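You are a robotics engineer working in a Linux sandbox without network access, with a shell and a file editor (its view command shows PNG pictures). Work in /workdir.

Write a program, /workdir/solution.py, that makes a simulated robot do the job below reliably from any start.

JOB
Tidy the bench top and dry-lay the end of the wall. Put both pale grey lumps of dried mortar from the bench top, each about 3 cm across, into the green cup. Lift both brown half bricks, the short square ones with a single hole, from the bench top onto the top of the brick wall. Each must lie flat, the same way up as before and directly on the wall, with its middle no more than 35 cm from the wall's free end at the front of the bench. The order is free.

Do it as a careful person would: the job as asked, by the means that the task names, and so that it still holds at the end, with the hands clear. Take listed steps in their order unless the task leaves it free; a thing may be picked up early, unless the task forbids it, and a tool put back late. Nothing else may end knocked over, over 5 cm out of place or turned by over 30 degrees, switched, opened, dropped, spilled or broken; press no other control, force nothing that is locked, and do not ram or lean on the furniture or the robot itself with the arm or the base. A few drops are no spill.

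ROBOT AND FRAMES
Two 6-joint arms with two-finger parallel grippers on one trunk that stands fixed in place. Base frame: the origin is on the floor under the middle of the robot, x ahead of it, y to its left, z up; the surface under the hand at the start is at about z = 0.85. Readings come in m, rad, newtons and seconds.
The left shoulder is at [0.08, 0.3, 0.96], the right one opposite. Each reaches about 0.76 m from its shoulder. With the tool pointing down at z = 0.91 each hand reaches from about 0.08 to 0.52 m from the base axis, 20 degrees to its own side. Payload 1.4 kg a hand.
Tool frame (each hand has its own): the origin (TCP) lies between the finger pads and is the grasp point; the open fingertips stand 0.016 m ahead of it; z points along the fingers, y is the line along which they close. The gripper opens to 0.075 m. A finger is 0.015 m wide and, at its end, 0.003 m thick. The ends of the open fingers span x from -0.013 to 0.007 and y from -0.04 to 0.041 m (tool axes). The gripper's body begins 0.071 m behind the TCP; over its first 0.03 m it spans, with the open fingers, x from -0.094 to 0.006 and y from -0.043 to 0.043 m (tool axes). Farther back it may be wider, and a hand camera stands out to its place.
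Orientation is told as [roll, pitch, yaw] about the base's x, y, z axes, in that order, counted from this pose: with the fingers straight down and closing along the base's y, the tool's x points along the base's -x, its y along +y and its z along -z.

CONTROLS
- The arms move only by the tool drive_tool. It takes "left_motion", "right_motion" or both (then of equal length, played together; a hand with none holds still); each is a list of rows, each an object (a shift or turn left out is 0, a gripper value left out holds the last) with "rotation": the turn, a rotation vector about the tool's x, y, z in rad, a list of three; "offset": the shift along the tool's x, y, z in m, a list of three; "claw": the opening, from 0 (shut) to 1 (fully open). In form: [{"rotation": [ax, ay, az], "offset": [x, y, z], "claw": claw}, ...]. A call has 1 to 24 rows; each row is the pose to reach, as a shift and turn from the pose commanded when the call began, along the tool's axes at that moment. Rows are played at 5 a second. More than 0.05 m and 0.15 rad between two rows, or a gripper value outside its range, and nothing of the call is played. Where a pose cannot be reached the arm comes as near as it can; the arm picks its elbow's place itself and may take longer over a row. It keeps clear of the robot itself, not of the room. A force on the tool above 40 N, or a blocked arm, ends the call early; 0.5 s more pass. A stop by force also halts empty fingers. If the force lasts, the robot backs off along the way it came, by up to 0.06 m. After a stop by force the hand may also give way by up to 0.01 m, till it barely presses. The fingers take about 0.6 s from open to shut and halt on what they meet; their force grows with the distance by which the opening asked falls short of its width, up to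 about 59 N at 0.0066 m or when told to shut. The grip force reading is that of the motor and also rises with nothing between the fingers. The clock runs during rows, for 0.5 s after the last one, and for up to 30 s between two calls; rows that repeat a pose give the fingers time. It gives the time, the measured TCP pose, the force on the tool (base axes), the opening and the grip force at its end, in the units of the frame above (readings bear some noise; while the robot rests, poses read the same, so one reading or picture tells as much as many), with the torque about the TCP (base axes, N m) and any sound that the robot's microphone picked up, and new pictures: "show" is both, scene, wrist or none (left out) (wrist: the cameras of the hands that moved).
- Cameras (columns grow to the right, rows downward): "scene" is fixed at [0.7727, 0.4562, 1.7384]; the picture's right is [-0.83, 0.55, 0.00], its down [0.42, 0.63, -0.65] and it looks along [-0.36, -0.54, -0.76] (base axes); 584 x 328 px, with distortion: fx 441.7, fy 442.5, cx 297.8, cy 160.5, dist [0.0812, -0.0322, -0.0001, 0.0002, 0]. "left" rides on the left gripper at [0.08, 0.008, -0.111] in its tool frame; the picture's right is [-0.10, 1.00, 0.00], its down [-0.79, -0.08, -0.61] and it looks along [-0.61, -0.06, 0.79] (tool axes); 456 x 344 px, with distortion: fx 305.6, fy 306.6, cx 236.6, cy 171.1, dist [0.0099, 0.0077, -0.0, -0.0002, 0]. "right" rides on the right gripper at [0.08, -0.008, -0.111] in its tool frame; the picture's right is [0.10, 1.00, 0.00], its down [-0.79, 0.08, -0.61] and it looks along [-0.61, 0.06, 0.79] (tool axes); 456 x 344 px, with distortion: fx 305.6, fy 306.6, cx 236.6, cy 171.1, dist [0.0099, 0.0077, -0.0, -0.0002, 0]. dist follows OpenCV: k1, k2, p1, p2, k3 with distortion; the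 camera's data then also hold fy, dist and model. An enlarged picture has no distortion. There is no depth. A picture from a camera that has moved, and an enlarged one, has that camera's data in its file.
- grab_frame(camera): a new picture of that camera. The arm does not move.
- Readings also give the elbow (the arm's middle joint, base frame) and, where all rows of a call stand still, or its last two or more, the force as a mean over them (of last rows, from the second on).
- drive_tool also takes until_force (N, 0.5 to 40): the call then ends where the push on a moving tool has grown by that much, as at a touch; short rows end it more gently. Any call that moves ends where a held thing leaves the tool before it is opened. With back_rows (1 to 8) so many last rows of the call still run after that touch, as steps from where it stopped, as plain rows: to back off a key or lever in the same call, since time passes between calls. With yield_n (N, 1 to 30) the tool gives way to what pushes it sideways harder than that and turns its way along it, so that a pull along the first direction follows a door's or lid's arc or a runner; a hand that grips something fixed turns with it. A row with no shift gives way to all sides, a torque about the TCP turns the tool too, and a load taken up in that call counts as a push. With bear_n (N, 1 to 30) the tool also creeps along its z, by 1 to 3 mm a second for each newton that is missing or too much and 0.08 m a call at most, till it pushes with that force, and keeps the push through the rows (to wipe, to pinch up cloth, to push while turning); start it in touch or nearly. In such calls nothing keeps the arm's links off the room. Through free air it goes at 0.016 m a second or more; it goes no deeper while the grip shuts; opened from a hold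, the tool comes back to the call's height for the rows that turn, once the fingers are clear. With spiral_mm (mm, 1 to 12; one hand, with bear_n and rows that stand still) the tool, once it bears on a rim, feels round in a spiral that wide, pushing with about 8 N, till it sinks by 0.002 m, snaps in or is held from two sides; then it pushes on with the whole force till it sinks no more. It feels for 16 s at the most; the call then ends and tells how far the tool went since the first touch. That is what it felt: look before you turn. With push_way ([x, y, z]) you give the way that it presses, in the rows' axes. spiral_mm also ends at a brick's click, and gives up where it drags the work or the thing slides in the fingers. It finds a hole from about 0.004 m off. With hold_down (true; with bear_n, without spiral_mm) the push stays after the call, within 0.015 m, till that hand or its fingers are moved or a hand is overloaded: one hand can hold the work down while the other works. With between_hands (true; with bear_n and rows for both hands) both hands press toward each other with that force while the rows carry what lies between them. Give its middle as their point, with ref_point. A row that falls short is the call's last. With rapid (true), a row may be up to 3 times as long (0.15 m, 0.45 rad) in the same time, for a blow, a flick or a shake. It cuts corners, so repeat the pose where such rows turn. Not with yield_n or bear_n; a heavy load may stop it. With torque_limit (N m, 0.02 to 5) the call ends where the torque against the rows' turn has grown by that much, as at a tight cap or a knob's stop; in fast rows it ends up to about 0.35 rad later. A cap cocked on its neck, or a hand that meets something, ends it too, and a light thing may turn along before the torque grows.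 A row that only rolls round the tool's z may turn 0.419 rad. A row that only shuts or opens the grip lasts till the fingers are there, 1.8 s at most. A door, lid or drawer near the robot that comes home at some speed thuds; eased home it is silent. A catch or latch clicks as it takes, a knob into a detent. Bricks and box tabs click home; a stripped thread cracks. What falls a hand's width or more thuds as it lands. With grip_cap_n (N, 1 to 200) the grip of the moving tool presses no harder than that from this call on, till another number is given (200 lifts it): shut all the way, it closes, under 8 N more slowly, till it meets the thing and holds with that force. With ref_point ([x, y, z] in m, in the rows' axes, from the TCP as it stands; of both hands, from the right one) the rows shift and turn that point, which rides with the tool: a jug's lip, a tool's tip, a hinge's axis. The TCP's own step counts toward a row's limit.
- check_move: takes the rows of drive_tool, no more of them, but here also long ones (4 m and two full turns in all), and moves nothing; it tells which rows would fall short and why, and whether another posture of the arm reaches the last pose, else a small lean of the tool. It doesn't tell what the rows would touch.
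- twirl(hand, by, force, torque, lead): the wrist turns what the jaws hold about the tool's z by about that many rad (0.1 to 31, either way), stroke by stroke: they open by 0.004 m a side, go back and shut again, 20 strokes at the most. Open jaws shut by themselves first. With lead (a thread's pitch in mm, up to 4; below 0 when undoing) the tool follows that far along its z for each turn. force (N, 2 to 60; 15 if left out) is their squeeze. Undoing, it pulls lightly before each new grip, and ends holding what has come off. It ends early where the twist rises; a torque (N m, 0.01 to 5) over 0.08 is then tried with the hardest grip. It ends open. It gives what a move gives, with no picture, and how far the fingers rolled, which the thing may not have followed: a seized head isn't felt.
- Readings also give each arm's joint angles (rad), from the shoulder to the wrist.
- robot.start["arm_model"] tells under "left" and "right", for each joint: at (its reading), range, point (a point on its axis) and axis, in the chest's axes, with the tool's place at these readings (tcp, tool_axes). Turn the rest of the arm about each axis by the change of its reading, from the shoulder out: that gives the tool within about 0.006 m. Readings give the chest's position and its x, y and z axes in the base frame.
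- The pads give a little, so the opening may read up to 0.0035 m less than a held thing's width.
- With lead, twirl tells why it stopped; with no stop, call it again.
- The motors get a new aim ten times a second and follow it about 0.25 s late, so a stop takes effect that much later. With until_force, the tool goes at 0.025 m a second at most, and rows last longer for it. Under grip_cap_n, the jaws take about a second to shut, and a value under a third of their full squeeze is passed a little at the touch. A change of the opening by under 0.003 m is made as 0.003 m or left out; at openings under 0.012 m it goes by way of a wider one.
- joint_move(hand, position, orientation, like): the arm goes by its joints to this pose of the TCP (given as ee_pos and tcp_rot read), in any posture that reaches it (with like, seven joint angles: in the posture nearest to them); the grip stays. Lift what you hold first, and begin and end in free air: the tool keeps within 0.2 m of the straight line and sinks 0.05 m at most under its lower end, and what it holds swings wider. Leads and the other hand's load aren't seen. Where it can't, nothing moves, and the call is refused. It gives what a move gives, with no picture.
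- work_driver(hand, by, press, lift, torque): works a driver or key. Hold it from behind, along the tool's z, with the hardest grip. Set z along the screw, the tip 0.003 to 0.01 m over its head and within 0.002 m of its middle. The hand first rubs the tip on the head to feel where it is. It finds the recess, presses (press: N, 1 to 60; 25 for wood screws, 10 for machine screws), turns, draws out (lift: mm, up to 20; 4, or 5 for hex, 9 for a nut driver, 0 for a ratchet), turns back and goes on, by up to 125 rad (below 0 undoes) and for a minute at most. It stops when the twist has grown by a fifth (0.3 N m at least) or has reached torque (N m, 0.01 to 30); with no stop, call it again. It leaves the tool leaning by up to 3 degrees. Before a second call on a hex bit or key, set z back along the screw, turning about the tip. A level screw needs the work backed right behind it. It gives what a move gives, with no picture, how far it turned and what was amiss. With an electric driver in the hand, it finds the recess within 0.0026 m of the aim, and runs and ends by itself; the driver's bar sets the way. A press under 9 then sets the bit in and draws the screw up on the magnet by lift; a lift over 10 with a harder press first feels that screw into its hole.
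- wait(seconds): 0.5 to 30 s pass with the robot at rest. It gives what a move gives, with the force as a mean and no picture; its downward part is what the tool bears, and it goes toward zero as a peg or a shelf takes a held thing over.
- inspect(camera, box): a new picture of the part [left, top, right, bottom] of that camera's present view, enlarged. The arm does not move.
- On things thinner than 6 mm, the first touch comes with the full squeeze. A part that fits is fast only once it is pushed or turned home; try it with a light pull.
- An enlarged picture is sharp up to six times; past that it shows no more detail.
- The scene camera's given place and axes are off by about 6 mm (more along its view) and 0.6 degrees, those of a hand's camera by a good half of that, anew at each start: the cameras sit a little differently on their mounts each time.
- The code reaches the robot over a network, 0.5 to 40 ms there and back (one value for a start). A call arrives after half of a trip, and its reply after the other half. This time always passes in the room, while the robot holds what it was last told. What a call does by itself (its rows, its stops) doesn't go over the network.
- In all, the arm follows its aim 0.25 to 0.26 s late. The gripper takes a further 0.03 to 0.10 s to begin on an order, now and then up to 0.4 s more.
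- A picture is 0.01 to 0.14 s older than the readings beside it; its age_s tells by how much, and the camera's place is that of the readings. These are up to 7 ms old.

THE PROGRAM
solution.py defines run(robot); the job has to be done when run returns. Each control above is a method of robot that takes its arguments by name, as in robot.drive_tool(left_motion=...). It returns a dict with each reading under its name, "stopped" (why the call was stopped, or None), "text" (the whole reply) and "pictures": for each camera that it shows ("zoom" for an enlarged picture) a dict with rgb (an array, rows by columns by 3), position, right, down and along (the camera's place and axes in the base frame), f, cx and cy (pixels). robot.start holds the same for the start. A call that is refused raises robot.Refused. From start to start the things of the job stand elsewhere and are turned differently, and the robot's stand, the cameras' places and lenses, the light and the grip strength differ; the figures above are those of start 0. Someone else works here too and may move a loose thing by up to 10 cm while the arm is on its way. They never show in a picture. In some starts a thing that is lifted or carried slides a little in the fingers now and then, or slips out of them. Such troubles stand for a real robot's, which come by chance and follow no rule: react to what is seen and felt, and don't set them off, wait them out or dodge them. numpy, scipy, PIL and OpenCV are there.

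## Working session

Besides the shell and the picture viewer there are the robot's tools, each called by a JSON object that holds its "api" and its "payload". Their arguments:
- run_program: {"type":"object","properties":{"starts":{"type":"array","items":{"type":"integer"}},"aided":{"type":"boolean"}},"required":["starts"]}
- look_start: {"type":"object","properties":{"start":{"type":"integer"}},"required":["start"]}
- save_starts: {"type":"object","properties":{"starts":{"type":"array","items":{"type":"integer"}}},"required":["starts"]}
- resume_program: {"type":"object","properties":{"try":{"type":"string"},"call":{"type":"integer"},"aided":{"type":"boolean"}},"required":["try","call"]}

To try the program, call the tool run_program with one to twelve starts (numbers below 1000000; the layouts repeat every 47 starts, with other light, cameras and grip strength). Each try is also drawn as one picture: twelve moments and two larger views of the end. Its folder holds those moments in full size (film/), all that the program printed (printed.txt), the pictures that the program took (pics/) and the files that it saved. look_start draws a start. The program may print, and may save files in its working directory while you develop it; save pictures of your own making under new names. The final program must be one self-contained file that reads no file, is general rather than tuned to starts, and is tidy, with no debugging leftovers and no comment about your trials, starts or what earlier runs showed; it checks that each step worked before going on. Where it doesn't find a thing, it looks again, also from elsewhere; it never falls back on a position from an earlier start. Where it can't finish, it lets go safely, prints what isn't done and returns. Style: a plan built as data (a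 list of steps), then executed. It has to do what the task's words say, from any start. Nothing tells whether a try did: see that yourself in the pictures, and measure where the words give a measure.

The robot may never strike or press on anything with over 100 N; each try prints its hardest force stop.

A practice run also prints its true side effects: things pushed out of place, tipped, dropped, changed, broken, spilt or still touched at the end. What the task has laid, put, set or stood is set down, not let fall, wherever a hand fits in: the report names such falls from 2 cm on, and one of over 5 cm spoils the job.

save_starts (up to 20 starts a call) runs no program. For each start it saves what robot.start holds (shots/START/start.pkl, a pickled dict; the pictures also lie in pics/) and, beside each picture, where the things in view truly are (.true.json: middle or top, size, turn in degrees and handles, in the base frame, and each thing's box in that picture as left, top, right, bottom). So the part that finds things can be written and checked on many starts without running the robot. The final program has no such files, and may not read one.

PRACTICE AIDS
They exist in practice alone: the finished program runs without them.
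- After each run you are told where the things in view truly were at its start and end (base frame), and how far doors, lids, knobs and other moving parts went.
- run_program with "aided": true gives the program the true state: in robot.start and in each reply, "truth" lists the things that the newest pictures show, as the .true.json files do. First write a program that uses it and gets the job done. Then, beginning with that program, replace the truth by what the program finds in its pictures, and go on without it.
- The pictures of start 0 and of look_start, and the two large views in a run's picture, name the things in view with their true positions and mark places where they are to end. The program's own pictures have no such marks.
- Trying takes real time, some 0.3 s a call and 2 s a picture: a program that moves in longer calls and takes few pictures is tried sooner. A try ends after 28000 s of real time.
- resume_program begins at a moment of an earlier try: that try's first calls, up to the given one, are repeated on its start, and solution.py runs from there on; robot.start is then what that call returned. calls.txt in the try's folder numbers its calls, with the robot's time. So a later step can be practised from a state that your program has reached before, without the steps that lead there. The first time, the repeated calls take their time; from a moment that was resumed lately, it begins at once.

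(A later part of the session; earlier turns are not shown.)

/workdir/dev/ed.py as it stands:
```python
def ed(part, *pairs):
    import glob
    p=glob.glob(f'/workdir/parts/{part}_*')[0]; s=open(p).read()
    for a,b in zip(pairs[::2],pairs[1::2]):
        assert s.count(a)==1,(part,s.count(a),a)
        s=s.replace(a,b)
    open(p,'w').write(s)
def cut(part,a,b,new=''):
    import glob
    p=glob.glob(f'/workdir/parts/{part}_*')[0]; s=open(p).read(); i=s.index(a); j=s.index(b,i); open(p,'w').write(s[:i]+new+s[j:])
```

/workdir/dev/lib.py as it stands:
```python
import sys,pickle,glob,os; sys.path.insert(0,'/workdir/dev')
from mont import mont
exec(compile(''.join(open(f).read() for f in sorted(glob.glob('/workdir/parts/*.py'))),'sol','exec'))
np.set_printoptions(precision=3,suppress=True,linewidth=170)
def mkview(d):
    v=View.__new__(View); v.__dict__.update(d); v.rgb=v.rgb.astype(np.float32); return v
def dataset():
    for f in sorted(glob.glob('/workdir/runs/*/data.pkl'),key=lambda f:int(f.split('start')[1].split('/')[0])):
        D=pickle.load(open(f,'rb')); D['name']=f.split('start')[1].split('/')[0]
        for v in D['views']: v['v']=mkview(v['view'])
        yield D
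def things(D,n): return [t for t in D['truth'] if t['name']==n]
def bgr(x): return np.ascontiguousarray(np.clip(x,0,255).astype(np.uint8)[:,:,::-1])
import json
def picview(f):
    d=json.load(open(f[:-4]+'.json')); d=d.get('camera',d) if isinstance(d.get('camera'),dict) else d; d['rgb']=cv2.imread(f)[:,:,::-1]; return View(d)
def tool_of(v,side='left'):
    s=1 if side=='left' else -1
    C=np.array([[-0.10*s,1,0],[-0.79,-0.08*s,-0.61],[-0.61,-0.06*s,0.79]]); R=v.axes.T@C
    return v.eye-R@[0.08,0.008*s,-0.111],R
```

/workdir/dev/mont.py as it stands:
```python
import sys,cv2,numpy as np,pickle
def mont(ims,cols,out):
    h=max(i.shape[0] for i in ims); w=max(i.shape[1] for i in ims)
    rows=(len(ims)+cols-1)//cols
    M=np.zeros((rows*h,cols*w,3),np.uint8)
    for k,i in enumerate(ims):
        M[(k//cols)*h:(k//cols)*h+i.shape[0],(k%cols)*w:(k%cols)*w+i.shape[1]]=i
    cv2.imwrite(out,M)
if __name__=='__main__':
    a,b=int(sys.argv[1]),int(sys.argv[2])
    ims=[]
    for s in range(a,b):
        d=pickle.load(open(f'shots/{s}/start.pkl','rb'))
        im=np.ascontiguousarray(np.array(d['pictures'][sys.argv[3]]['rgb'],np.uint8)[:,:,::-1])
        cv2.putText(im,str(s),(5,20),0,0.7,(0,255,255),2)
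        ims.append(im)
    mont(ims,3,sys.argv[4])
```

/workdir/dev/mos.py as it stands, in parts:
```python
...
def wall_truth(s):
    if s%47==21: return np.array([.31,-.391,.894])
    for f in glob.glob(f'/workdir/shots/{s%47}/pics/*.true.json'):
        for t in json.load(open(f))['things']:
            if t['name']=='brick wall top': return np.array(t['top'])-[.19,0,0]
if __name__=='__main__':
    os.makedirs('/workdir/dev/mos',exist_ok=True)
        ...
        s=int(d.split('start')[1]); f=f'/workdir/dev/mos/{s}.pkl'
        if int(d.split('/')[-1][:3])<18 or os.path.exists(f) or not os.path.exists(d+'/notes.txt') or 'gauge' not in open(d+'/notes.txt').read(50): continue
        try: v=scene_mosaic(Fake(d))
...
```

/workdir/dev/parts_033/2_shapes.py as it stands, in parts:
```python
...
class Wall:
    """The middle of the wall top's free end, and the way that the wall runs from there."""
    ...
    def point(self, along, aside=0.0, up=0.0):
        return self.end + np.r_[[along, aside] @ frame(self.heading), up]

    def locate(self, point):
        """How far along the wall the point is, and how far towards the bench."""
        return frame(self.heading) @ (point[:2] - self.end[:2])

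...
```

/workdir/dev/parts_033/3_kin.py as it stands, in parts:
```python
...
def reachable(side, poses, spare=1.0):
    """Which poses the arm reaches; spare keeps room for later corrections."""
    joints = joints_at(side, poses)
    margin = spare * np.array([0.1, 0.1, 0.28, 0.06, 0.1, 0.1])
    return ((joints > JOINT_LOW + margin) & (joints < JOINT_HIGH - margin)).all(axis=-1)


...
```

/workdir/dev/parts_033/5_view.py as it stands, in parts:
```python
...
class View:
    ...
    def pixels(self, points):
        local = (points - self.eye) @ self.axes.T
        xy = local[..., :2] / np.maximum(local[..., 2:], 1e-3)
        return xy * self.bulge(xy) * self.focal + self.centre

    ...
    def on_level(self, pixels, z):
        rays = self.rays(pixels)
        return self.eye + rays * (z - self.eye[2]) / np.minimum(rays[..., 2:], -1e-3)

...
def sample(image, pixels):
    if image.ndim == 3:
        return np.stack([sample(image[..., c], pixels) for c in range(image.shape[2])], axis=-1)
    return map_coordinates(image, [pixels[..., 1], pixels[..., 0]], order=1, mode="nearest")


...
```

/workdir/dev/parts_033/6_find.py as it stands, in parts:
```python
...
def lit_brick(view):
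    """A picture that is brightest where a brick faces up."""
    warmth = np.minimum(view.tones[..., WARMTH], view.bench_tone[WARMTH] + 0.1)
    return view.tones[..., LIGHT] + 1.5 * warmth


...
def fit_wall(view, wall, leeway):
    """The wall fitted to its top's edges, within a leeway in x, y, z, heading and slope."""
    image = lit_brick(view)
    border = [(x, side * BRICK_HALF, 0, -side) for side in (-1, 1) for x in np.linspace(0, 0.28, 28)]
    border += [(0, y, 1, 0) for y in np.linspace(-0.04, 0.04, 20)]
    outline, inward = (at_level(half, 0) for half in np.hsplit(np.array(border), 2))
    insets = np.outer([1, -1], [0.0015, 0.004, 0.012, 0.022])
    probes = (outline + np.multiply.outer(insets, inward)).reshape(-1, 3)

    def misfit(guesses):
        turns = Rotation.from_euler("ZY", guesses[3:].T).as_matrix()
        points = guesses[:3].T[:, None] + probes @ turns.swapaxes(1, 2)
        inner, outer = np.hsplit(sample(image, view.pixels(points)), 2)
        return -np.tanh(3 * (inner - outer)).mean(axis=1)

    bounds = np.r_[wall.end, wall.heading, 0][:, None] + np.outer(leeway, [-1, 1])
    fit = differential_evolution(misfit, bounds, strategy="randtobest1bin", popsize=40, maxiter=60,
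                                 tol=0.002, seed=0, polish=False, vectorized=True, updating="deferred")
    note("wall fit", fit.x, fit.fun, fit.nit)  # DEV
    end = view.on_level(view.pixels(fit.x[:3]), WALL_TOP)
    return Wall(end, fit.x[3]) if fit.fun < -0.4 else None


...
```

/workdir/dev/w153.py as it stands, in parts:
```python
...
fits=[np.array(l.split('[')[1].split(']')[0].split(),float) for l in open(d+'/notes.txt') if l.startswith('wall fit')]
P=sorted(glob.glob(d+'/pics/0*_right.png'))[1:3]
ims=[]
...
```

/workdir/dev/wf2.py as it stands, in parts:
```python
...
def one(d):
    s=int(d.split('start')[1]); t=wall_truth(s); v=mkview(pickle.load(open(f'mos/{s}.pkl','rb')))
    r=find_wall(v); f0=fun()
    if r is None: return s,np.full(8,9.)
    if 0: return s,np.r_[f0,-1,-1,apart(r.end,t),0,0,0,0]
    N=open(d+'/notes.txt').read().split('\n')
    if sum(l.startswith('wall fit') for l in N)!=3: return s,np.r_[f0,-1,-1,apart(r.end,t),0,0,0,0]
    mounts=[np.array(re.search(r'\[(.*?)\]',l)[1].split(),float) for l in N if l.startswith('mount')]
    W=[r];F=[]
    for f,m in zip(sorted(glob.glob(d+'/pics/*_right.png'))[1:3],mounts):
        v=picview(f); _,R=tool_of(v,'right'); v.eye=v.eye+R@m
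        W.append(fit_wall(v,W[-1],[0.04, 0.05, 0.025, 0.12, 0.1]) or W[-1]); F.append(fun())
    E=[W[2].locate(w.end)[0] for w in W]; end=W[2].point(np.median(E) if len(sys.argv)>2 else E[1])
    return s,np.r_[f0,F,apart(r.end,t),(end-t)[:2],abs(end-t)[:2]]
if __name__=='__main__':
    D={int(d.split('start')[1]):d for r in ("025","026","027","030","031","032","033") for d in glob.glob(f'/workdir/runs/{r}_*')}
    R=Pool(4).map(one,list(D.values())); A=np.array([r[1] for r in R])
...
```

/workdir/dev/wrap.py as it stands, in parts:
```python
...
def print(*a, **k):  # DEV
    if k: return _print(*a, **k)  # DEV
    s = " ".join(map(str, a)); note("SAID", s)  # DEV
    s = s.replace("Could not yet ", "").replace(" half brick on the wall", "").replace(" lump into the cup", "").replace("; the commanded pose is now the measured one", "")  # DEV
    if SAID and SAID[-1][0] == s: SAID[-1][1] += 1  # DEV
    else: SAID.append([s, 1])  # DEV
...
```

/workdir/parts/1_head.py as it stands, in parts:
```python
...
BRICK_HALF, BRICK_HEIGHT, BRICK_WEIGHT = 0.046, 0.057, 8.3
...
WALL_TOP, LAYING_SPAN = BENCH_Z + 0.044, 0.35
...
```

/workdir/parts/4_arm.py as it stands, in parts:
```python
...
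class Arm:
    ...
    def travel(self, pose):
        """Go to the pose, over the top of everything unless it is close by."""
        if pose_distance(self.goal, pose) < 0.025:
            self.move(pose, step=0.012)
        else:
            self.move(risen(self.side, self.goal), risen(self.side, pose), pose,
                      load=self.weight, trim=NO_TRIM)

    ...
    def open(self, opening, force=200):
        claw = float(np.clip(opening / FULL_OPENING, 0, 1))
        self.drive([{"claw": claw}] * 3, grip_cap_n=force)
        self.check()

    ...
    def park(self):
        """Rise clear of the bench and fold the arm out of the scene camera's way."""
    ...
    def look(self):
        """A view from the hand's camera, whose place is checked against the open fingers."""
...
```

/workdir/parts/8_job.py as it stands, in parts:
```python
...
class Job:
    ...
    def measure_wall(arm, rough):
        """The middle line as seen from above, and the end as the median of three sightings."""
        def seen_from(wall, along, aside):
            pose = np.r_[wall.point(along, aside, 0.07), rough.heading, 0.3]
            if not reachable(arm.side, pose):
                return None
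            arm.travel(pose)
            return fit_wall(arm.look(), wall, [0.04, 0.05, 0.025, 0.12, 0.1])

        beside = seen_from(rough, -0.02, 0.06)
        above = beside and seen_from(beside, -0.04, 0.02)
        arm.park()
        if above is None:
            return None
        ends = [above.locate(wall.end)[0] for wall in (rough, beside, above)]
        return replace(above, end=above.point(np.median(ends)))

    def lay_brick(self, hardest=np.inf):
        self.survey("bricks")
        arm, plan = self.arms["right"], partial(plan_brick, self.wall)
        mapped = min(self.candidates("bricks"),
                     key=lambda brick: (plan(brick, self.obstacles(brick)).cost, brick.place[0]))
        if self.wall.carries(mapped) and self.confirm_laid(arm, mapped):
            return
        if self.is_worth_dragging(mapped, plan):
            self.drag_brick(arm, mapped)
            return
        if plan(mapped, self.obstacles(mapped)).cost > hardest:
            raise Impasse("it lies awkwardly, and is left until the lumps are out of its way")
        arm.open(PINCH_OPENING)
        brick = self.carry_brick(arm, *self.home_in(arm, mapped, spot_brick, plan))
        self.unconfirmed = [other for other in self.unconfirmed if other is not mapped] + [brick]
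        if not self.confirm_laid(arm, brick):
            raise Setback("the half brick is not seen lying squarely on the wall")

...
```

View /workdir/dev/m.png

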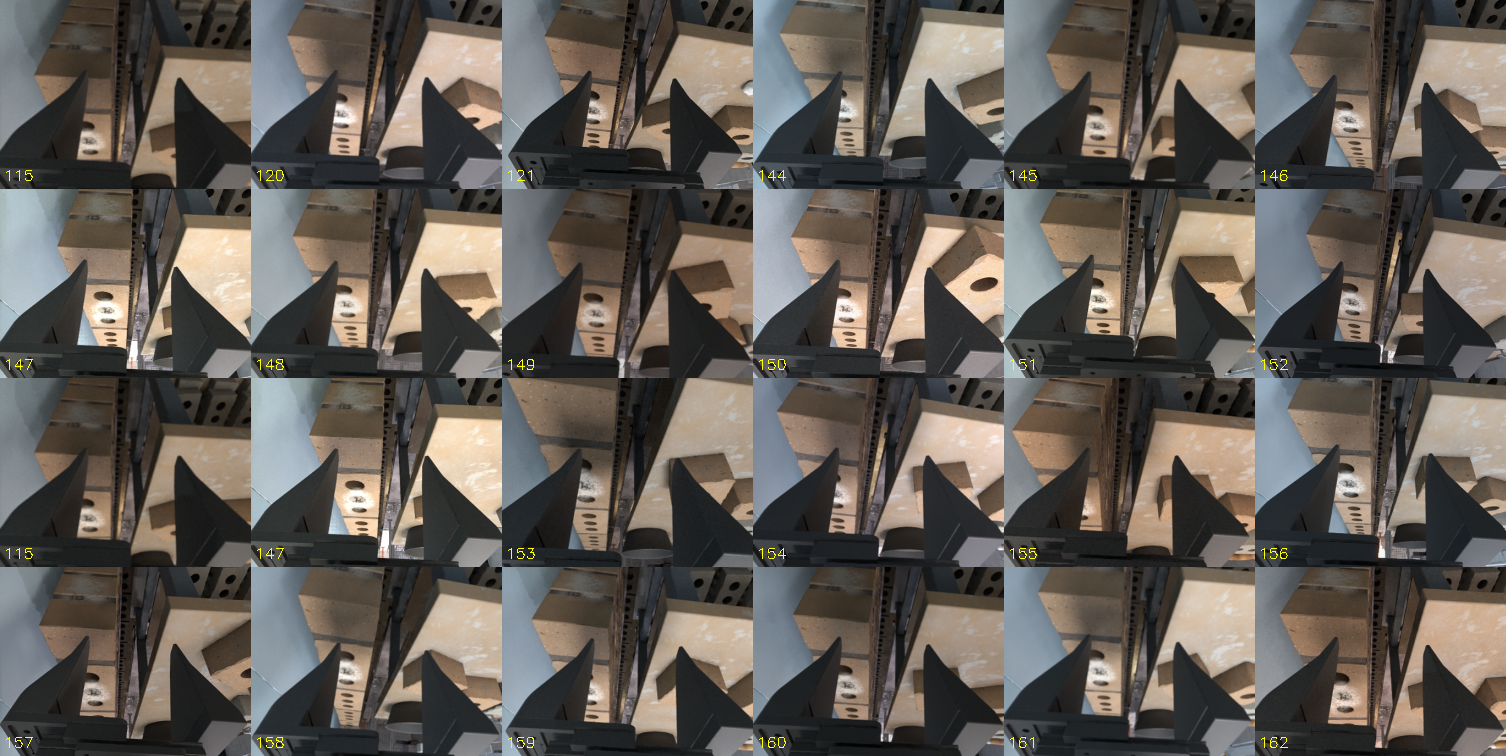

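```bash
cd /workdir/dev && nproc && cat > wf5.py <<'E'
from mos import *
import lib,re
from multiprocessing import Pool
NV,DEPTH,LX=int(sys.argv[1]),float(sys.argv[2]),float(sys.argv[3])
def fit2(view, wall, leeway):
    image = lit_brick(view)
    border = [(x, side * BRICK_HALF, 0, 0, -side, 0) for side in (-1, 1) for x in np.linspace(0, 0.28, 28)]
    border += [(0, y, 0, 1, 0, 0) for y in np.linspace(-0.04, 0.04, 20)]
    border += [(0, -BRICK_HALF, -z, 0, 1, 0) for z in np.linspace(0.003, DEPTH, NV)]
    outline, inward = np.hsplit(np.array(border), 2)
    insets = np.outer([1, -1], [0.0015, 0.004, 0.012, 0.022])
    probes = (outline + np.multiply.outer(insets, inward)).reshape(-1, 3)
    def misfit(guesses):
        turns = Rotation.from_euler("ZY", guesses[3:].T).as_matrix()
        points = guesses[:3].T[:, None] + probes @ turns.swapaxes(1, 2)
        inner, outer = np.hsplit(sample(image, view.pixels(points)), 2)
        return -np.tanh(3 * (inner - outer)).mean(axis=1)
    bounds = np.r_[wall.end, wall.heading, 0][:, None] + np.outer(leeway, [-1, 1])
    fit = differential_evolution(misfit, bounds, strategy="randtobest1bin", popsize=40, maxiter=60,
                                 tol=0.002, seed=0, polish=False, vectorized=True, updating="deferred")
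    return view.on_level(view.pixels(fit.x[:3]), WALL_TOP), fit.fun
def one(d):
    s=int(d.split('start')[1]); t=wall_truth(s)
    N=open(d+'/notes.txt').read().split('\n')
    mounts=[np.array(re.search(r'\[(.*?)\]',l)[1].split(),float) for l in N if l.startswith('mount')]
    out=[]
    for f,m in zip(sorted(glob.glob(d+'/pics/0*_right.png'))[1:3],mounts):
        v=picview(f); _,R=tool_of(v,'right'); v.eye=v.eye+R@m
        for dx in (-.035,.035):
            e,fun=fit2(v,Wall(t+[dx,dx/3,0],0.),[LX, 0.05, 0.025, 0.12, 0.1]); out+=[*(e-t)[:2]*1000,fun]
    return s,np.array(out)
if __name__=='__main__':
    D={int(d.split('start')[1]):d for r in ("027","030","031","032","033","036","038") for d in glob.glob(f'/workdir/runs/{r}_*')}
    R=Pool(4).map(one,list(D.values())); A=np.array([r[1] for r in R]); np.set_printoptions(precision=2)
    print(len(A)); print(np.percentile(A,[0,5,25,50,75,95,100],axis=0))
    for s,a in R:
        if np.ptp(a[::3])>12: print(s,a[::3].round(),a[2::3])
E
time python3 wf5.py 0 0.08 0.065; python3 wf5.py 20 0.08 0.065
```

```text
2
68
[[-33.15 -48.59  -0.9   -8.18 -18.71  -0.91 -40.26 -18.8   -0.91  -7.42 -21.05  -0.94]
 [ -7.73 -13.72  -0.78  -6.59 -12.01  -0.86 -17.77 -15.71  -0.89   2.77 -17.13  -0.94]
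 [ -4.85  -2.85  -0.74   1.59  -1.23  -0.77  -4.53  -2.89  -0.86  62.47  -6.25  -0.92]
 [  0.25   1.45  -0.7   18.01   2.74  -0.71   1.58   1.26  -0.83  72.94  -0.83  -0.9 ]
 [  5.91   5.    -0.65  80.14   6.54  -0.66   8.96   3.88  -0.79  86.15   4.    -0.87]
 [ 21.48  14.27  -0.58 132.7   16.71  -0.6   24.57   7.83  -0.71 100.32   6.98  -0.83]
 [ 41.71  15.69  -0.03 139.38  74.39  -0.12  44.15  21.63  -0.7  130.44  14.86  -0.81]]
69 [ 4.  4.  7. 86.] [-0.66 -0.66 -0.83 -0.9 ]
65 [ 7.  7.  9. 92.] [-0.65 -0.65 -0.82 -0.9 ]
70 [ 20. 118.  15. 110.] [-0.53 -0.61 -0.75 -0.87]
72 [-4. 66. -4. 66.] [-0.8  -0.85 -0.89 -0.91]
67 [ -7. 111.  25.  62.] [-0.7  -0.78 -0.84 -0.93]
19 [ 0.  1.  3. 78.] [-0.73 -0.69 -0.73 -0.93]
74 [-7. -7. -5. 64.] [-0.74 -0.74 -0.82 -0.88]
55 [ 7. 94. 11. 96.] [-0.66 -0.7  -0.76 -0.93]
62 [-6. 63. -8. 60.] [-0.72 -0.79 -0.88 -0.91]
71 [-5. 66. 26. 64.] [-0.65 -0.82 -0.8  -0.92]
102 [ 6.  6.  9. 92.] [-0.6  -0.6  -0.79 -0.84]
98 [ 6.  6. 12. 97.] [-0.7  -0.7  -0.71 -0.86]
101 [ -0.  -1. -40.  72.] [-0.61 -0.61 -0.73 -0.92]
100 [  6. 134.   5.  81.] [-0.72 -0.78 -0.82 -0.93]
103 [  4. 139.   7.  88.] [-0.64 -0.65 -0.73 -0.87]
96 [-5. 65. -5. 64.] [-0.76 -0.87 -0.83 -0.91]
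95 [-6. -6. -8. 59.] [-0.72 -0.72 -0.89 -0.89]
99 [  1. 125.   1.  75.] [-0.75 -0.77 -0.84 -0.93]
75 [-5. -5. -1. 72.] [-0.65 -0.65 -0.75 -0.9 ]
97 [-7. -7. -6. 67.] [-0.76 -0.76 -0.88 -0.88]
110 [14. 14.  7. 89.] [-0.66 -0.66 -0.86 -0.87]
113 [ 4. 81.  4. 81.] [-0.83 -0.86 -0.87 -0.9 ]
112 [10.  9.  9. 93.] [-0.76 -0.76 -0.86 -0.89]
111 [-15.  52.  13.  47.] [-0.67 -0.67 -0.76 -0.88]
108 [ 17. 106. -23.  99.] [-0.53 -0.57 -0.75 -0.9 ]
106 [ 3.  4.  1. 78.] [-0.73 -0.73 -0.84 -0.86]
114 [ -5. 110.  -7.  62.] [-0.72 -0.78 -0.86 -0.93]
107 [-2. -2.  3. 80.] [-0.64 -0.64 -0.7  -0.85]
104 [ 0. 76. -0. 71.] [-0.7  -0.69 -0.85 -0.92]
109 [ -5. 106.  -6.  60.] [-0.74 -0.78 -0.81 -0.89]
105 [42. 54. -2. 73.] [-0.03 -0.12 -0.84 -0.9 ]
52 [  0. 135.   2.  75.] [-0.7  -0.69 -0.79 -0.94]
56 [ 4.  4.  8. 88.] [-0.63 -0.63 -0.8  -0.92]
50 [-3. 68. -5. 65.] [-0.78 -0.83 -0.85 -0.87]
115 [ 32. 135.  14. 110.] [-0.63 -0.66 -0.85 -0.84]
142 [ -8.  -8. -11.  56.] [-0.7  -0.7  -0.86 -0.9 ]
141 [  3. 130.  44.  81.] [-0.65 -0.67 -0.72 -0.94]
143 [-6. 67. 24. 62.] [-0.63 -0.66 -0.8  -0.92]
118 [-4. -4. -4. 70.] [-0.72 -0.72 -0.86 -0.91]
119 [-3. 68. -4. 66.] [-0.73 -0.86 -0.85 -0.92]
120 [-33.  77.   1.  76.] [-0.57 -0.63 -0.84 -0.87]
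122 [-4. -4. -2. 73.] [-0.67 -0.67 -0.77 -0.9 ]
123 [ 2.  2.  1. 74.] [-0.75 -0.75 -0.87 -0.91]
116 [ 0.  0.  7. 86.] [-0.64 -0.64 -0.73 -0.87]
121 [-6. -7. -8. 59.] [-0.72 -0.73 -0.82 -0.81]
147 [ 7. 84.  6. 82.] [-0.78 -0.86 -0.87 -0.91]
152 [ -6. 112.  -2.  70.] [-0.71 -0.75 -0.83 -0.9 ]
150 [ 6.  6.  6. 85.] [-0.7  -0.7  -0.82 -0.93]
149 [ 9. 93. 10. 95.] [-0.71 -0.83 -0.81 -0.94]
144 [-5. 70. 28. 64.] [-0.63 -0.66 -0.79 -0.92]
148 [ 0.  0. -0. 72.] [-0.75 -0.75 -0.86 -0.92]
145 [ 12.  11.  12. 101.] [-0.74 -0.74 -0.82 -0.85]
146 [  0. 125.   1.  75.] [-0.7  -0.78 -0.84 -0.94]
158 [-14.  52. -16.  47.] [-0.65 -0.7  -0.81 -0.88]
160 [ 2.  2.  3. 80.] [-0.76 -0.76 -0.85 -0.89]
155 [ 15.  15. -24.  99.] [-0.58 -0.58 -0.71 -0.88]
159 [ 9.  9. 10. 93.] [-0.66 -0.67 -0.83 -0.88]
154 [-3. -3.  3. 81.] [-0.65 -0.65 -0.77 -0.89]
161 [-4. 68. -6. 63.] [-0.69 -0.71 -0.82 -0.93]
153 [ -6.  80. -19. 130.] [-0.72 -0.7  -0.71 -0.83]
68
[[-14.91 -48.59  -0.89 -14.96 -18.45  -0.89 -36.59 -19.44  -0.88 -16.13 -20.78  -0.88]
 [ -7.02 -14.07  -0.76  -6.93 -12.24  -0.76  -9.57 -17.61  -0.87  -7.68 -18.3   -0.87]
 [ -4.85  -3.28  -0.72  -4.71  -2.06  -0.72  -5.44  -3.96  -0.84   4.53  -5.29  -0.85]
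 [  0.48   1.61  -0.68   0.34   1.79  -0.68   0.75  -0.07  -0.8   64.11  -0.03  -0.84]
 [  5.97   4.09  -0.65   6.03   5.65  -0.65   6.5    1.87  -0.76  80.66   3.11  -0.81]
 [ 21.66   9.75  -0.6   21.73  14.18  -0.59  13.36   6.89  -0.7   98.94   7.5   -0.76]
 [ 41.71  14.97  -0.02 135.52  74.39  -0.09  17.84  21.71  -0.68 132.15  21.56  -0.72]]
73 [-2. -2.  1. 76.] [-0.62 -0.62 -0.76 -0.77]
69 [ 4.  4.  6. 86.] [-0.67 -0.67 -0.81 -0.81]
70 [ 20.  20.  15. 110.] [-0.57 -0.57 -0.79 -0.78]
67 [-6. -6. -8. 63.] [-0.68 -0.68 -0.76 -0.84]
19 [ 1.  1.  2. 78.] [-0.68 -0.68 -0.7  -0.82]
55 [ 7.  7. 11. 97.] [-0.67 -0.67 -0.77 -0.85]
71 [-4. -4. -7. 64.] [-0.65 -0.65 -0.77 -0.86]
98 [ 6.  6. 11. 98.] [-0.67 -0.67 -0.72 -0.72]
101 [ 1. -0. -2. 72.] [-0.61 -0.61 -0.7  -0.84]
100 [ 7.  6.  4. 82.] [-0.69 -0.69 -0.8  -0.84]
103 [ 5.  5.  7. 88.] [-0.63 -0.63 -0.72 -0.81]
96 [-5. -5. -6. 64.] [-0.75 -0.75 -0.82 -0.85]
99 [ 1.  1.  1. 75.] [-0.72 -0.72 -0.79 -0.87]
75 [-5. -5. -2. 72.] [-0.66 -0.66 -0.72 -0.81]
113 [ 3.  3.  3. 81.] [-0.79 -0.79 -0.82 -0.85]
111 [-15. -15. -16.  47.] [-0.65 -0.65 -0.72 -0.75]
108 [ 17.  17.   9. 100.] [-0.57 -0.57 -0.76 -0.81]
107 [-2. -2.  3. 81.] [-0.62 -0.62 -0.7  -0.74]
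104 [-0. -0. -0. 71.] [-0.67 -0.67 -0.83 -0.83]
109 [-5. -5. -7. 61.] [-0.7  -0.7  -0.79 -0.83]
105 [42. 54. -2. -2.] [-0.02 -0.09 -0.84 -0.84]
52 [-0. -0.  2. 75.] [-0.66 -0.66 -0.77 -0.85]
56 [ 4.  4.  8. 88.] [-0.61 -0.61 -0.79 -0.85]
115 [ 33. 136.  14.  14.] [-0.61 -0.58 -0.85 -0.85]
141 [ 5.  3.  6. 81.] [-0.6  -0.62 -0.7  -0.84]
143 [-6. -6. -8. 62.] [-0.63 -0.63 -0.73 -0.83]
119 [-3. -3. -4. 66.] [-0.73 -0.73 -0.82 -0.86]
120 [-2. -2.  1. 76.] [-0.6  -0.6  -0.73 -0.86]
122 [-4. -4. -2. 73.] [-0.67 -0.67 -0.73 -0.83]
116 [ 0.  0.  6. 87.] [-0.67 -0.67 -0.76 -0.8 ]
152 [-6. -6. -2. 70.] [-0.7  -0.7  -0.78 -0.8 ]
150 [ 6.  6.  6. 86.] [-0.68 -0.68 -0.8  -0.85]
149 [ 9.  9. 10. 95.] [-0.7  -0.7  -0.8  -0.85]
144 [-5. -5. -7. 64.] [-0.66 -0.66 -0.79 -0.86]
148 [ 0.  0. -1. 72.] [-0.72 -0.72 -0.82 -0.86]
146 [ 0.  0.  0. 75.] [-0.71 -0.71 -0.84 -0.84]
160 [ 2.  2.  3. 81.] [-0.74 -0.74 -0.82 -0.83]
155 [ 15.  15.   8. 100.] [-0.6  -0.6  -0.72 -0.77]
159 [ 9.  9. 10. 94.] [-0.65 -0.65 -0.8  -0.81]
154 [-2. -3.  3. 81.] [-0.65 -0.66 -0.75 -0.81]
161 [-4. -4. -7. 63.] [-0.68 -0.68 -0.79 -0.86]
153 [ -7.  -7. -37. 132.] [-0.6  -0.6  -0.68 -0.77]
real	1m59.168s
user	3m16.074s
sys	0m33.258s
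```

```bash
cd /workdir/dev && python3 - <<'E'
s=open('wf5.py').read()
s=s.replace("for f,m in zip(sorted(glob.glob(d+'/pics/0*_right.png'))[1:3],mounts):","for k,f,m in zip((0,1),sorted(glob.glob(d+'/pics/0*_right.png'))[1:3],mounts):")
s=s.replace("e,fun=fit2(v,Wall(t+[dx,dx/3,0],0.),[LX, 0.05, 0.025, 0.12, 0.1]);","e,fun=fit2(v,Wall(t+[dx,dx/3,0] if k==0 else t+[out[0]/1000,out[1]/1000,0],0.),[(LX,.02)[k], (0.05,.05)[k], 0.025, 0.12, 0.1]);")
open('wf5.py','w').write(s)
E
python3 wf5.py 32 0.08 0.06;  python3 wf5.py 32 0.05 0.06; grep "wall fit" ../runs/031_start105/notes.txt
```

```text
68
[[-15.2  -19.19  -0.88 -15.41 -20.24  -0.88 -18.85 -21.54  -0.89 -18.85 -21.54  -0.89]
 [ -6.81 -12.67  -0.76  -7.   -12.68  -0.76  -9.87 -17.42  -0.87  -9.87 -17.42  -0.87]
 [ -4.88  -3.01  -0.71  -4.74  -3.01  -0.71  -5.6   -3.93  -0.83  -5.6   -3.93  -0.83]
 [  0.63   1.63  -0.68   0.44   1.56  -0.68   0.69  -0.06  -0.79   0.69  -0.06  -0.79]
 [  5.79   4.47  -0.64   6.21   4.46  -0.64   6.44   2.    -0.76   6.44   2.    -0.76]
 [ 19.24  11.22  -0.59  21.91  11.36  -0.59  13.76   6.91  -0.7   13.76   6.91  -0.7 ]
 [ 32.74  19.43  -0.02  57.22  74.08  -0.08  17.89  16.23  -0.67  17.89  16.23  -0.67]]
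105 [ 4. 57. -2. -2.] [-0.02 -0.08 -0.83 -0.83]
115 [33. 33. 16. 16.] [-0.61 -0.61 -0.78 -0.78]
68
[[-15.25 -17.07  -0.89 -15.54 -17.05  -0.89 -26.21 -21.54  -0.89 -26.21 -21.54  -0.89]
 [ -7.06 -12.9   -0.76  -7.1  -12.52  -0.76 -10.12 -17.18  -0.87 -10.12 -17.18  -0.87]
 [ -4.89  -2.91  -0.74  -4.86  -2.    -0.74  -5.76  -3.94  -0.84  -5.76  -3.94  -0.84]
 [  0.39   1.83  -0.71   0.41   2.01  -0.71   0.44   0.21  -0.8    0.44   0.21  -0.8 ]
 [  5.83   4.58  -0.67   6.5    5.18  -0.67   6.14   2.1   -0.76   6.14   2.1   -0.76]
 [ 19.11  12.87  -0.62  23.21  14.44  -0.62  13.74   6.74  -0.72  13.74   6.74  -0.72]
 [ 32.65  19.43  -0.02 116.47  74.08  -0.08  17.51  16.61  -0.71  17.51  16.61  -0.71]]
72 [ -5. 116.  -5.  -5.] [-0.7  -0.71 -0.81 -0.81]
105 [ 4. 57. -2. -2.] [-0.02 -0.08 -0.83 -0.83]
115 [33. 89. 16. 16.] [-0.62 -0.6  -0.81 -0.81]
153 [ -7.  -7. -26. -26.] [-0.66 -0.66 -0.72 -0.72]
wall fit [ 0.8091 -0.444   0.894  -0.0146  0.    ] -0.2923 23
wall fit [ 0.3555 -0.4172  0.8939 -0.0367  0.    ] -0.7981 23
wall fit [ 0.3311 -0.4044  0.9184 -0.0149  0.0068] -0.6192 60
wall fit [ 0.3693 -0.4322  0.8801 -0.0235  0.0124] -0.7583 43
```

```bash
cd /workdir/dev && python3 - <<'E'
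from ed import *
cut(6,'    border = [(x, side * BRICK_HALF, 0, -side)','    insets = np.outer','''    border = [(x, side * BRICK_HALF, 0, 0, -side, 0)
              for side in (-1, 1) for x in np.linspace(0, 0.28, 28)]
    border += [(0, y, 0, 1, 0, 0) for y in np.linspace(-0.04, 0.04, 20)]
    if wall.locate(view.eye)[0] < -0.05:
        # The end face is in view, and its upright rear edge tells the end from a joint.
        border += [(0, -BRICK_HALF, -z, 0, 1, 0) for z in np.linspace(0.003, 0.08, 32)]
    outline, inward = np.hsplit(np.array(border), 2)
''')
ed(6,'"""The wall fitted to its top\'s edges, within','"""The wall fitted to its edges, within')
cut(8,'''        """The middle line as seen from above''','    def lay_brick','''        """The wall as seen from beside its end, and then more exactly from nearly above it."""
        def seen_from(wall, along, aside, leeway):
            pose = np.r_[wall.point(along, aside, 0.07), rough.heading, 0.3]
            if not reachable(arm.side, pose):
                return None
            arm.travel(pose)
            return fit_wall(arm.look(), wall, [leeway, 0.05, 0.025, 0.12, 0.1])

        beside = seen_from(rough, -0.025, 0.06, leeway=0.06)
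        above = beside and seen_from(beside, -0.04, 0.02, leeway=0.025)
        arm.park()
        return above

''')
E
cd ..; grep "survey\|spotted\|!!!\|=====\|cup room\|close" runs/038_start158/notes.txt | cut -c1-200 | uniq
```

```text
===== gauge the wall's end
===== lay one half brick on the wall
survey {'bricks': [[0.578, -0.251, 0.907], [0.643, -0.124, 0.907]], 'lumps': [[0.424, -0.009, 0.859], [0.514, 0.041, 0.859]], 'cups': [[0.499, 0.268, 0.935]], 'blocks': [[0.65, 0.009, 0.907], [0.647, 
spotted [ 0.5771 -0.2633  0.8967] 1.1519 mapped [ 0.5779 -0.2511  0.907 ]
spotted [ 0.5829 -0.2576  0.8995] 1.1345 mapped [ 0.5779 -0.2511  0.907 ]
spotted [ 0.5848 -0.2596  0.8994] 1.1519 mapped [ 0.5779 -0.2511  0.907 ]
!!!!! stopped in row 7 (right hand): the held thing left the tool; the commanded pose is now the measured one
===== lay one half brick on the wall
survey {'bricks': [[0.574, -0.249, 0.907], [0.643, -0.124, 0.907]], 'lumps': [[0.424, -0.009, 0.859], [0.514, 0.041, 0.859]], 'cups': [[0.499, 0.268, 0.935]], 'blocks': [[0.65, 0.01, 0.907], [0.647, 0
!!!!! it lies awkwardly, and is left until the lumps are out of its way
===== lay the other half brick on the wall
survey {'bricks': [[0.574, -0.249, 0.907], [0.643, -0.124, 0.907]], 'lumps': [[0.424, -0.009, 0.859], [0.514, 0.041, 0.859]], 'cups': [[0.499, 0.268, 0.935]], 'blocks': [[0.651, 0.01, 0.907], [0.648, 
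!!!!! it lies awkwardly, and is left until the lumps are out of its way
===== put one lump into the cup
survey {'bricks': [[0.574, -0.249, 0.907], [0.643, -0.124, 0.907]], 'lumps': [[0.424, -0.009, 0.859], [0.514, 0.041, 0.859]], 'cups': [[0.499, 0.268, 0.935]], 'blocks': [[0.651, 0.01, 0.907], [0.648, 
cup room 0.0021 0.018 -0.0
cup room -0.0025 0.008 -0.003
spotted [ 0.4317 -0.0115  0.859 ] -1.9374 mapped [ 0.4237 -0.0086  0.859 ]
spotted [ 0.4387 -0.0101  0.859 ] -1.9121 mapped [ 0.4237 -0.0086  0.859 ]
spotted [ 0.4371 -0.0129  0.859 ] -1.9345 mapped [ 0.4237 -0.0086  0.859 ]
close -0.0003 [ 0.4371 -0.0131  0.8587] [-0.4853 -1.1973  0.    ]
SAID Could not yet put one lump into the cup: the fingers closed to 16 mm, which is no proper hold
!!!!! the fingers closed to 16 mm, which is no proper hold
===== put one lump into the cup
survey {'bricks': [[0.574, -0.249, 0.907], [0.643, -0.124, 0.907]], 'lumps': [[0.425, -0.008, 0.859], [0.514, 0.041, 0.859]], 'cups': [[0.499, 0.268, 0.935]], 'blocks': [[0.651, 0.009, 0.907], [0.648,
cup room 0.0021 0.018 -0.0
cup room -0.0025 0.008 -0.003
spotted [0.5188 0.0366 0.859 ] -1.532 mapped [0.5142 0.0413 0.859 ]
spotted [0.5244 0.0393 0.859 ] -1.675 mapped [0.5142 0.0413 0.859 ]
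spotted [0.525  0.0388 0.859 ] -1.6613 mapped [0.5142 0.0413 0.859 ]
close 0.001 [0.5247 0.0397 0.86  ] [-1.8365  2.8549  0.    ]
close 0.0003 [0.524  0.0378 0.8593] [ 1.0216 -1.7027  0.    ]
spotted [0.5107 0.2569 0.9334] 0.0 mapped [0.4992 0.2683 0.935 ]
cup room 0.0026 0.018 0.003
spotted [0.5122 0.2548 0.9332] 0.0 mapped [0.4992 0.2683 0.935 ]
cup room 0.0026 0.018 0.003
spotted [0.5118 0.2549 0.9341] 0.0 mapped [0.4992 0.2683 0.935 ]
cup room 0.0026 0.018 0.003
===== put the other lump into the cup
survey {'bricks': [[0.574, -0.249, 0.907], [0.643, -0.124, 0.907]], 'lumps': [[0.425, -0.009, 0.859]], 'cups': [[0.499, 0.268, 0.935]], 'blocks': [[0.65, 0.01, 0.907], [0.647, 0.065, 0.907], [0.63, 0.
cup room 0.0021 0.018 -0.0
cup room -0.0025 0.008 -0.003
spotted [ 0.4335 -0.012   0.859 ] -2.0084 mapped [ 0.4251 -0.0085  0.859 ]
spotted [ 0.4397 -0.0112  0.859 ] -1.9373 mapped [ 0.4251 -0.0085  0.859 ]
spotted [ 0.4382 -0.0124  0.859 ] -1.9694 mapped [ 0.4251 -0.0085  0.859 ]
close -0.0004 [ 0.4381 -0.0127  0.8586] [0.7974 0.2483 0.    ]
!!!!! stopped in row 24 (left hand): the held thing left the tool; the commanded pose is now the measured one
===== put the other lump into the cup
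survey {'bricks': [[0.574, -0.249, 0.907], [0.643, -0.124, 0.907]], 'lumps': [], 'cups': [[0.499, 0.268, 0.935]], 'blocks': [[0.651, 0.01, 0.907], [0.648, 0.065, 0.907], [0.63, 0.274, 0.925], [0.629, 
survey {'bricks': [[0.574, -0.249, 0.907], [0.643, -0.124, 0.907]], 'lumps': [[0.431, 0.194, 0.859]], 'cups': [[0.499, 0.268, 0.935], [0.498, 0.195, 0.935]], 'blocks': [[0.651, 0.01, 0.907], [0.648, 0
cup room -0.0201 0.008 -0.003
cup room -0.0176 0.008 -0.003
!!!!! neither hand reaches into the cup
===== lay one half brick on the wall
survey {'bricks': [[0.574, -0.249, 0.907], [0.643, -0.124, 0.907]], 'lumps': [], 'cups': [[0.499, 0.268, 0.935]], 'blocks': [[0.651, 0.009, 0.907], [0.648, 0.064, 0.907], [0.63, 0.274, 0.925], [0.629,
spotted [ 0.6426 -0.1387  0.892 ] 0.0349 mapped [ 0.6433 -0.1245  0.907 ]
!!!!! there is no room or reach for the hand
===== lay one half brick on the wall
survey {'bricks': [[0.574, -0.249, 0.907], [0.643, -0.124, 0.907]], 'lumps': [], 'cups': [[0.499, 0.268, 0.935]], 'blocks': [[0.65, 0.01, 0.907], [0.647, 0.065, 0.907], [0.63, 0.274, 0.925], [0.629, 0
spotted [ 0.5752 -0.2569  0.8977] 1.2043 mapped [ 0.5742 -0.2487  0.907 ]
spotted [ 0.5794 -0.2557  0.8992] 1.1345 mapped [ 0.5742 -0.2487  0.907 ]
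spotted [ 0.5821 -0.258   0.9003] 1.1519 mapped [ 0.5742 -0.2487  0.907 ]
===== lay the other half brick on the wall
survey {'bricks': [[0.643, -0.124, 0.907]], 'lumps': [], 'cups': [[0.499, 0.268, 0.935]], 'blocks': [[0.65, 0.01, 0.907], [0.647, 0.065, 0.907], [0.63, 0.274, 0.925], [0.629, 0.332, 0.925]]}
spotted [ 0.6429 -0.1387  0.8921] 0.0349 mapped [ 0.6433 -0.1245  0.907 ]
spotted [ 0.6521 -0.1358  0.8942] 1.5184 mapped [ 0.6433 -0.1245  0.907 ]
spotted [ 0.6491 -0.1354  0.8975] 1.4661 mapped [ 0.6433 -0.1245  0.907 ]
===== lay the other half brick on the wall
survey {'bricks': [[0.574, -0.137, 0.907]], 'lumps': [], 'cups': [[0.499, 0.268, 0.935]], 'blocks': [[0.65, 0.009, 0.907], [0.647, 0.064, 0.907], [0.63, 0.274, 0.925], [0.629, 0.332, 0.925]]}
spotted [ 0.575  -0.152   0.8958] 0.3316 mapped [ 0.5738 -0.1373  0.907 ]
spotted [ 0.5775 -0.1495  0.9002] 0.3142 mapped [ 0.5738 -0.1373  0.907 ]
spotted [ 0.5799 -0.1482  0.8994] 0.2967 mapped [ 0.5738 -0.1373  0.907 ]
===== put the other lump into the cup
survey {'bricks': [], 'lumps': [], 'cups': [[0.499, 0.268, 0.935]], 'blocks': [[0.651, 0.01, 0.907], [0.648, 0.065, 0.907], [0.63, 0.274, 0.925], [0.629, 0.332, 0.925]]}
survey {'bricks': [], 'lumps': [[0.431, 0.194, 0.859]], 'cups': [[0.499, 0.268, 0.935], [0.498, 0.195, 0.935]], 'blocks': [[0.651, 0.01, 0.907], [0.648, 0.065, 0.907], [0.63, 0.274, 0.925], [0.629, 0.
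cup room 0.0002 0.04 0.018
cup room -0.0176 0.008 -0.003
spotted [0.4313 0.2596 0.859 ] -1.2372 mapped [0.4305 0.1939 0.859 ]
!!!!! it is no longer where it was mapped
===== put the other lump into the cup
survey {'bricks': [], 'lumps': [], 'cups': [[0.499, 0.268, 0.935]], 'blocks': [[0.65, 0.009, 0.907], [0.647, 0.064, 0.907], [0.63, 0.274, 0.925], [0.629, 0.332, 0.925]]}
survey {'bricks': [], 'lumps': [[0.43, 0.194, 0.859]], 'cups': [[0.499, 0.268, 0.935], [0.497, 0.194, 0.935]], 'blocks': [[0.65, 0.009, 0.907], [0.647, 0.064, 0.907], [0.63, 0.274, 0.925], [0.629, 0.3
cup room 0.0008 0.04 0.018
cup room -0.0172 0.008 -0.003
spotted [0.4408 0.2546 0.859 ] -0.6816 mapped [0.4301 0.1938 0.859 ]
spotted [0.431  0.2557 0.859 ] -0.3251 mapped [0.4301 0.1938 0.859 ]
close -0.0048 [0.4394 0.2552 0.8542] [ 9.8291 -0.479   0.    ]
close -0.005 [0.4371 0.2574 0.854 ] [-2.1853  2.5729  0.    ]
close -0.005 [0.4465 0.2547 0.854 ] [ 9.2876 -2.1741  0.    ]
close -0.005 [0.4458 0.2545 0.854 ] [-0.2397 -1.0629  0.    ]
spotted [0.511  0.2572 0.9334] 0.0 mapped [0.4991 0.2684 0.935 ]
cup room 0.0001 0.036 -0.003
spotted [0.5142 0.2567 0.9325] 0.0 mapped [0.4991 0.2684 0.935 ]
cup room 0.0001 0.036 -0.003
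spotted [0.5139 0.2549 0.9327] 0.0 mapped [0.4991 0.2684 0.935 ]
cup room 0.0001 0.036 -0.003
```

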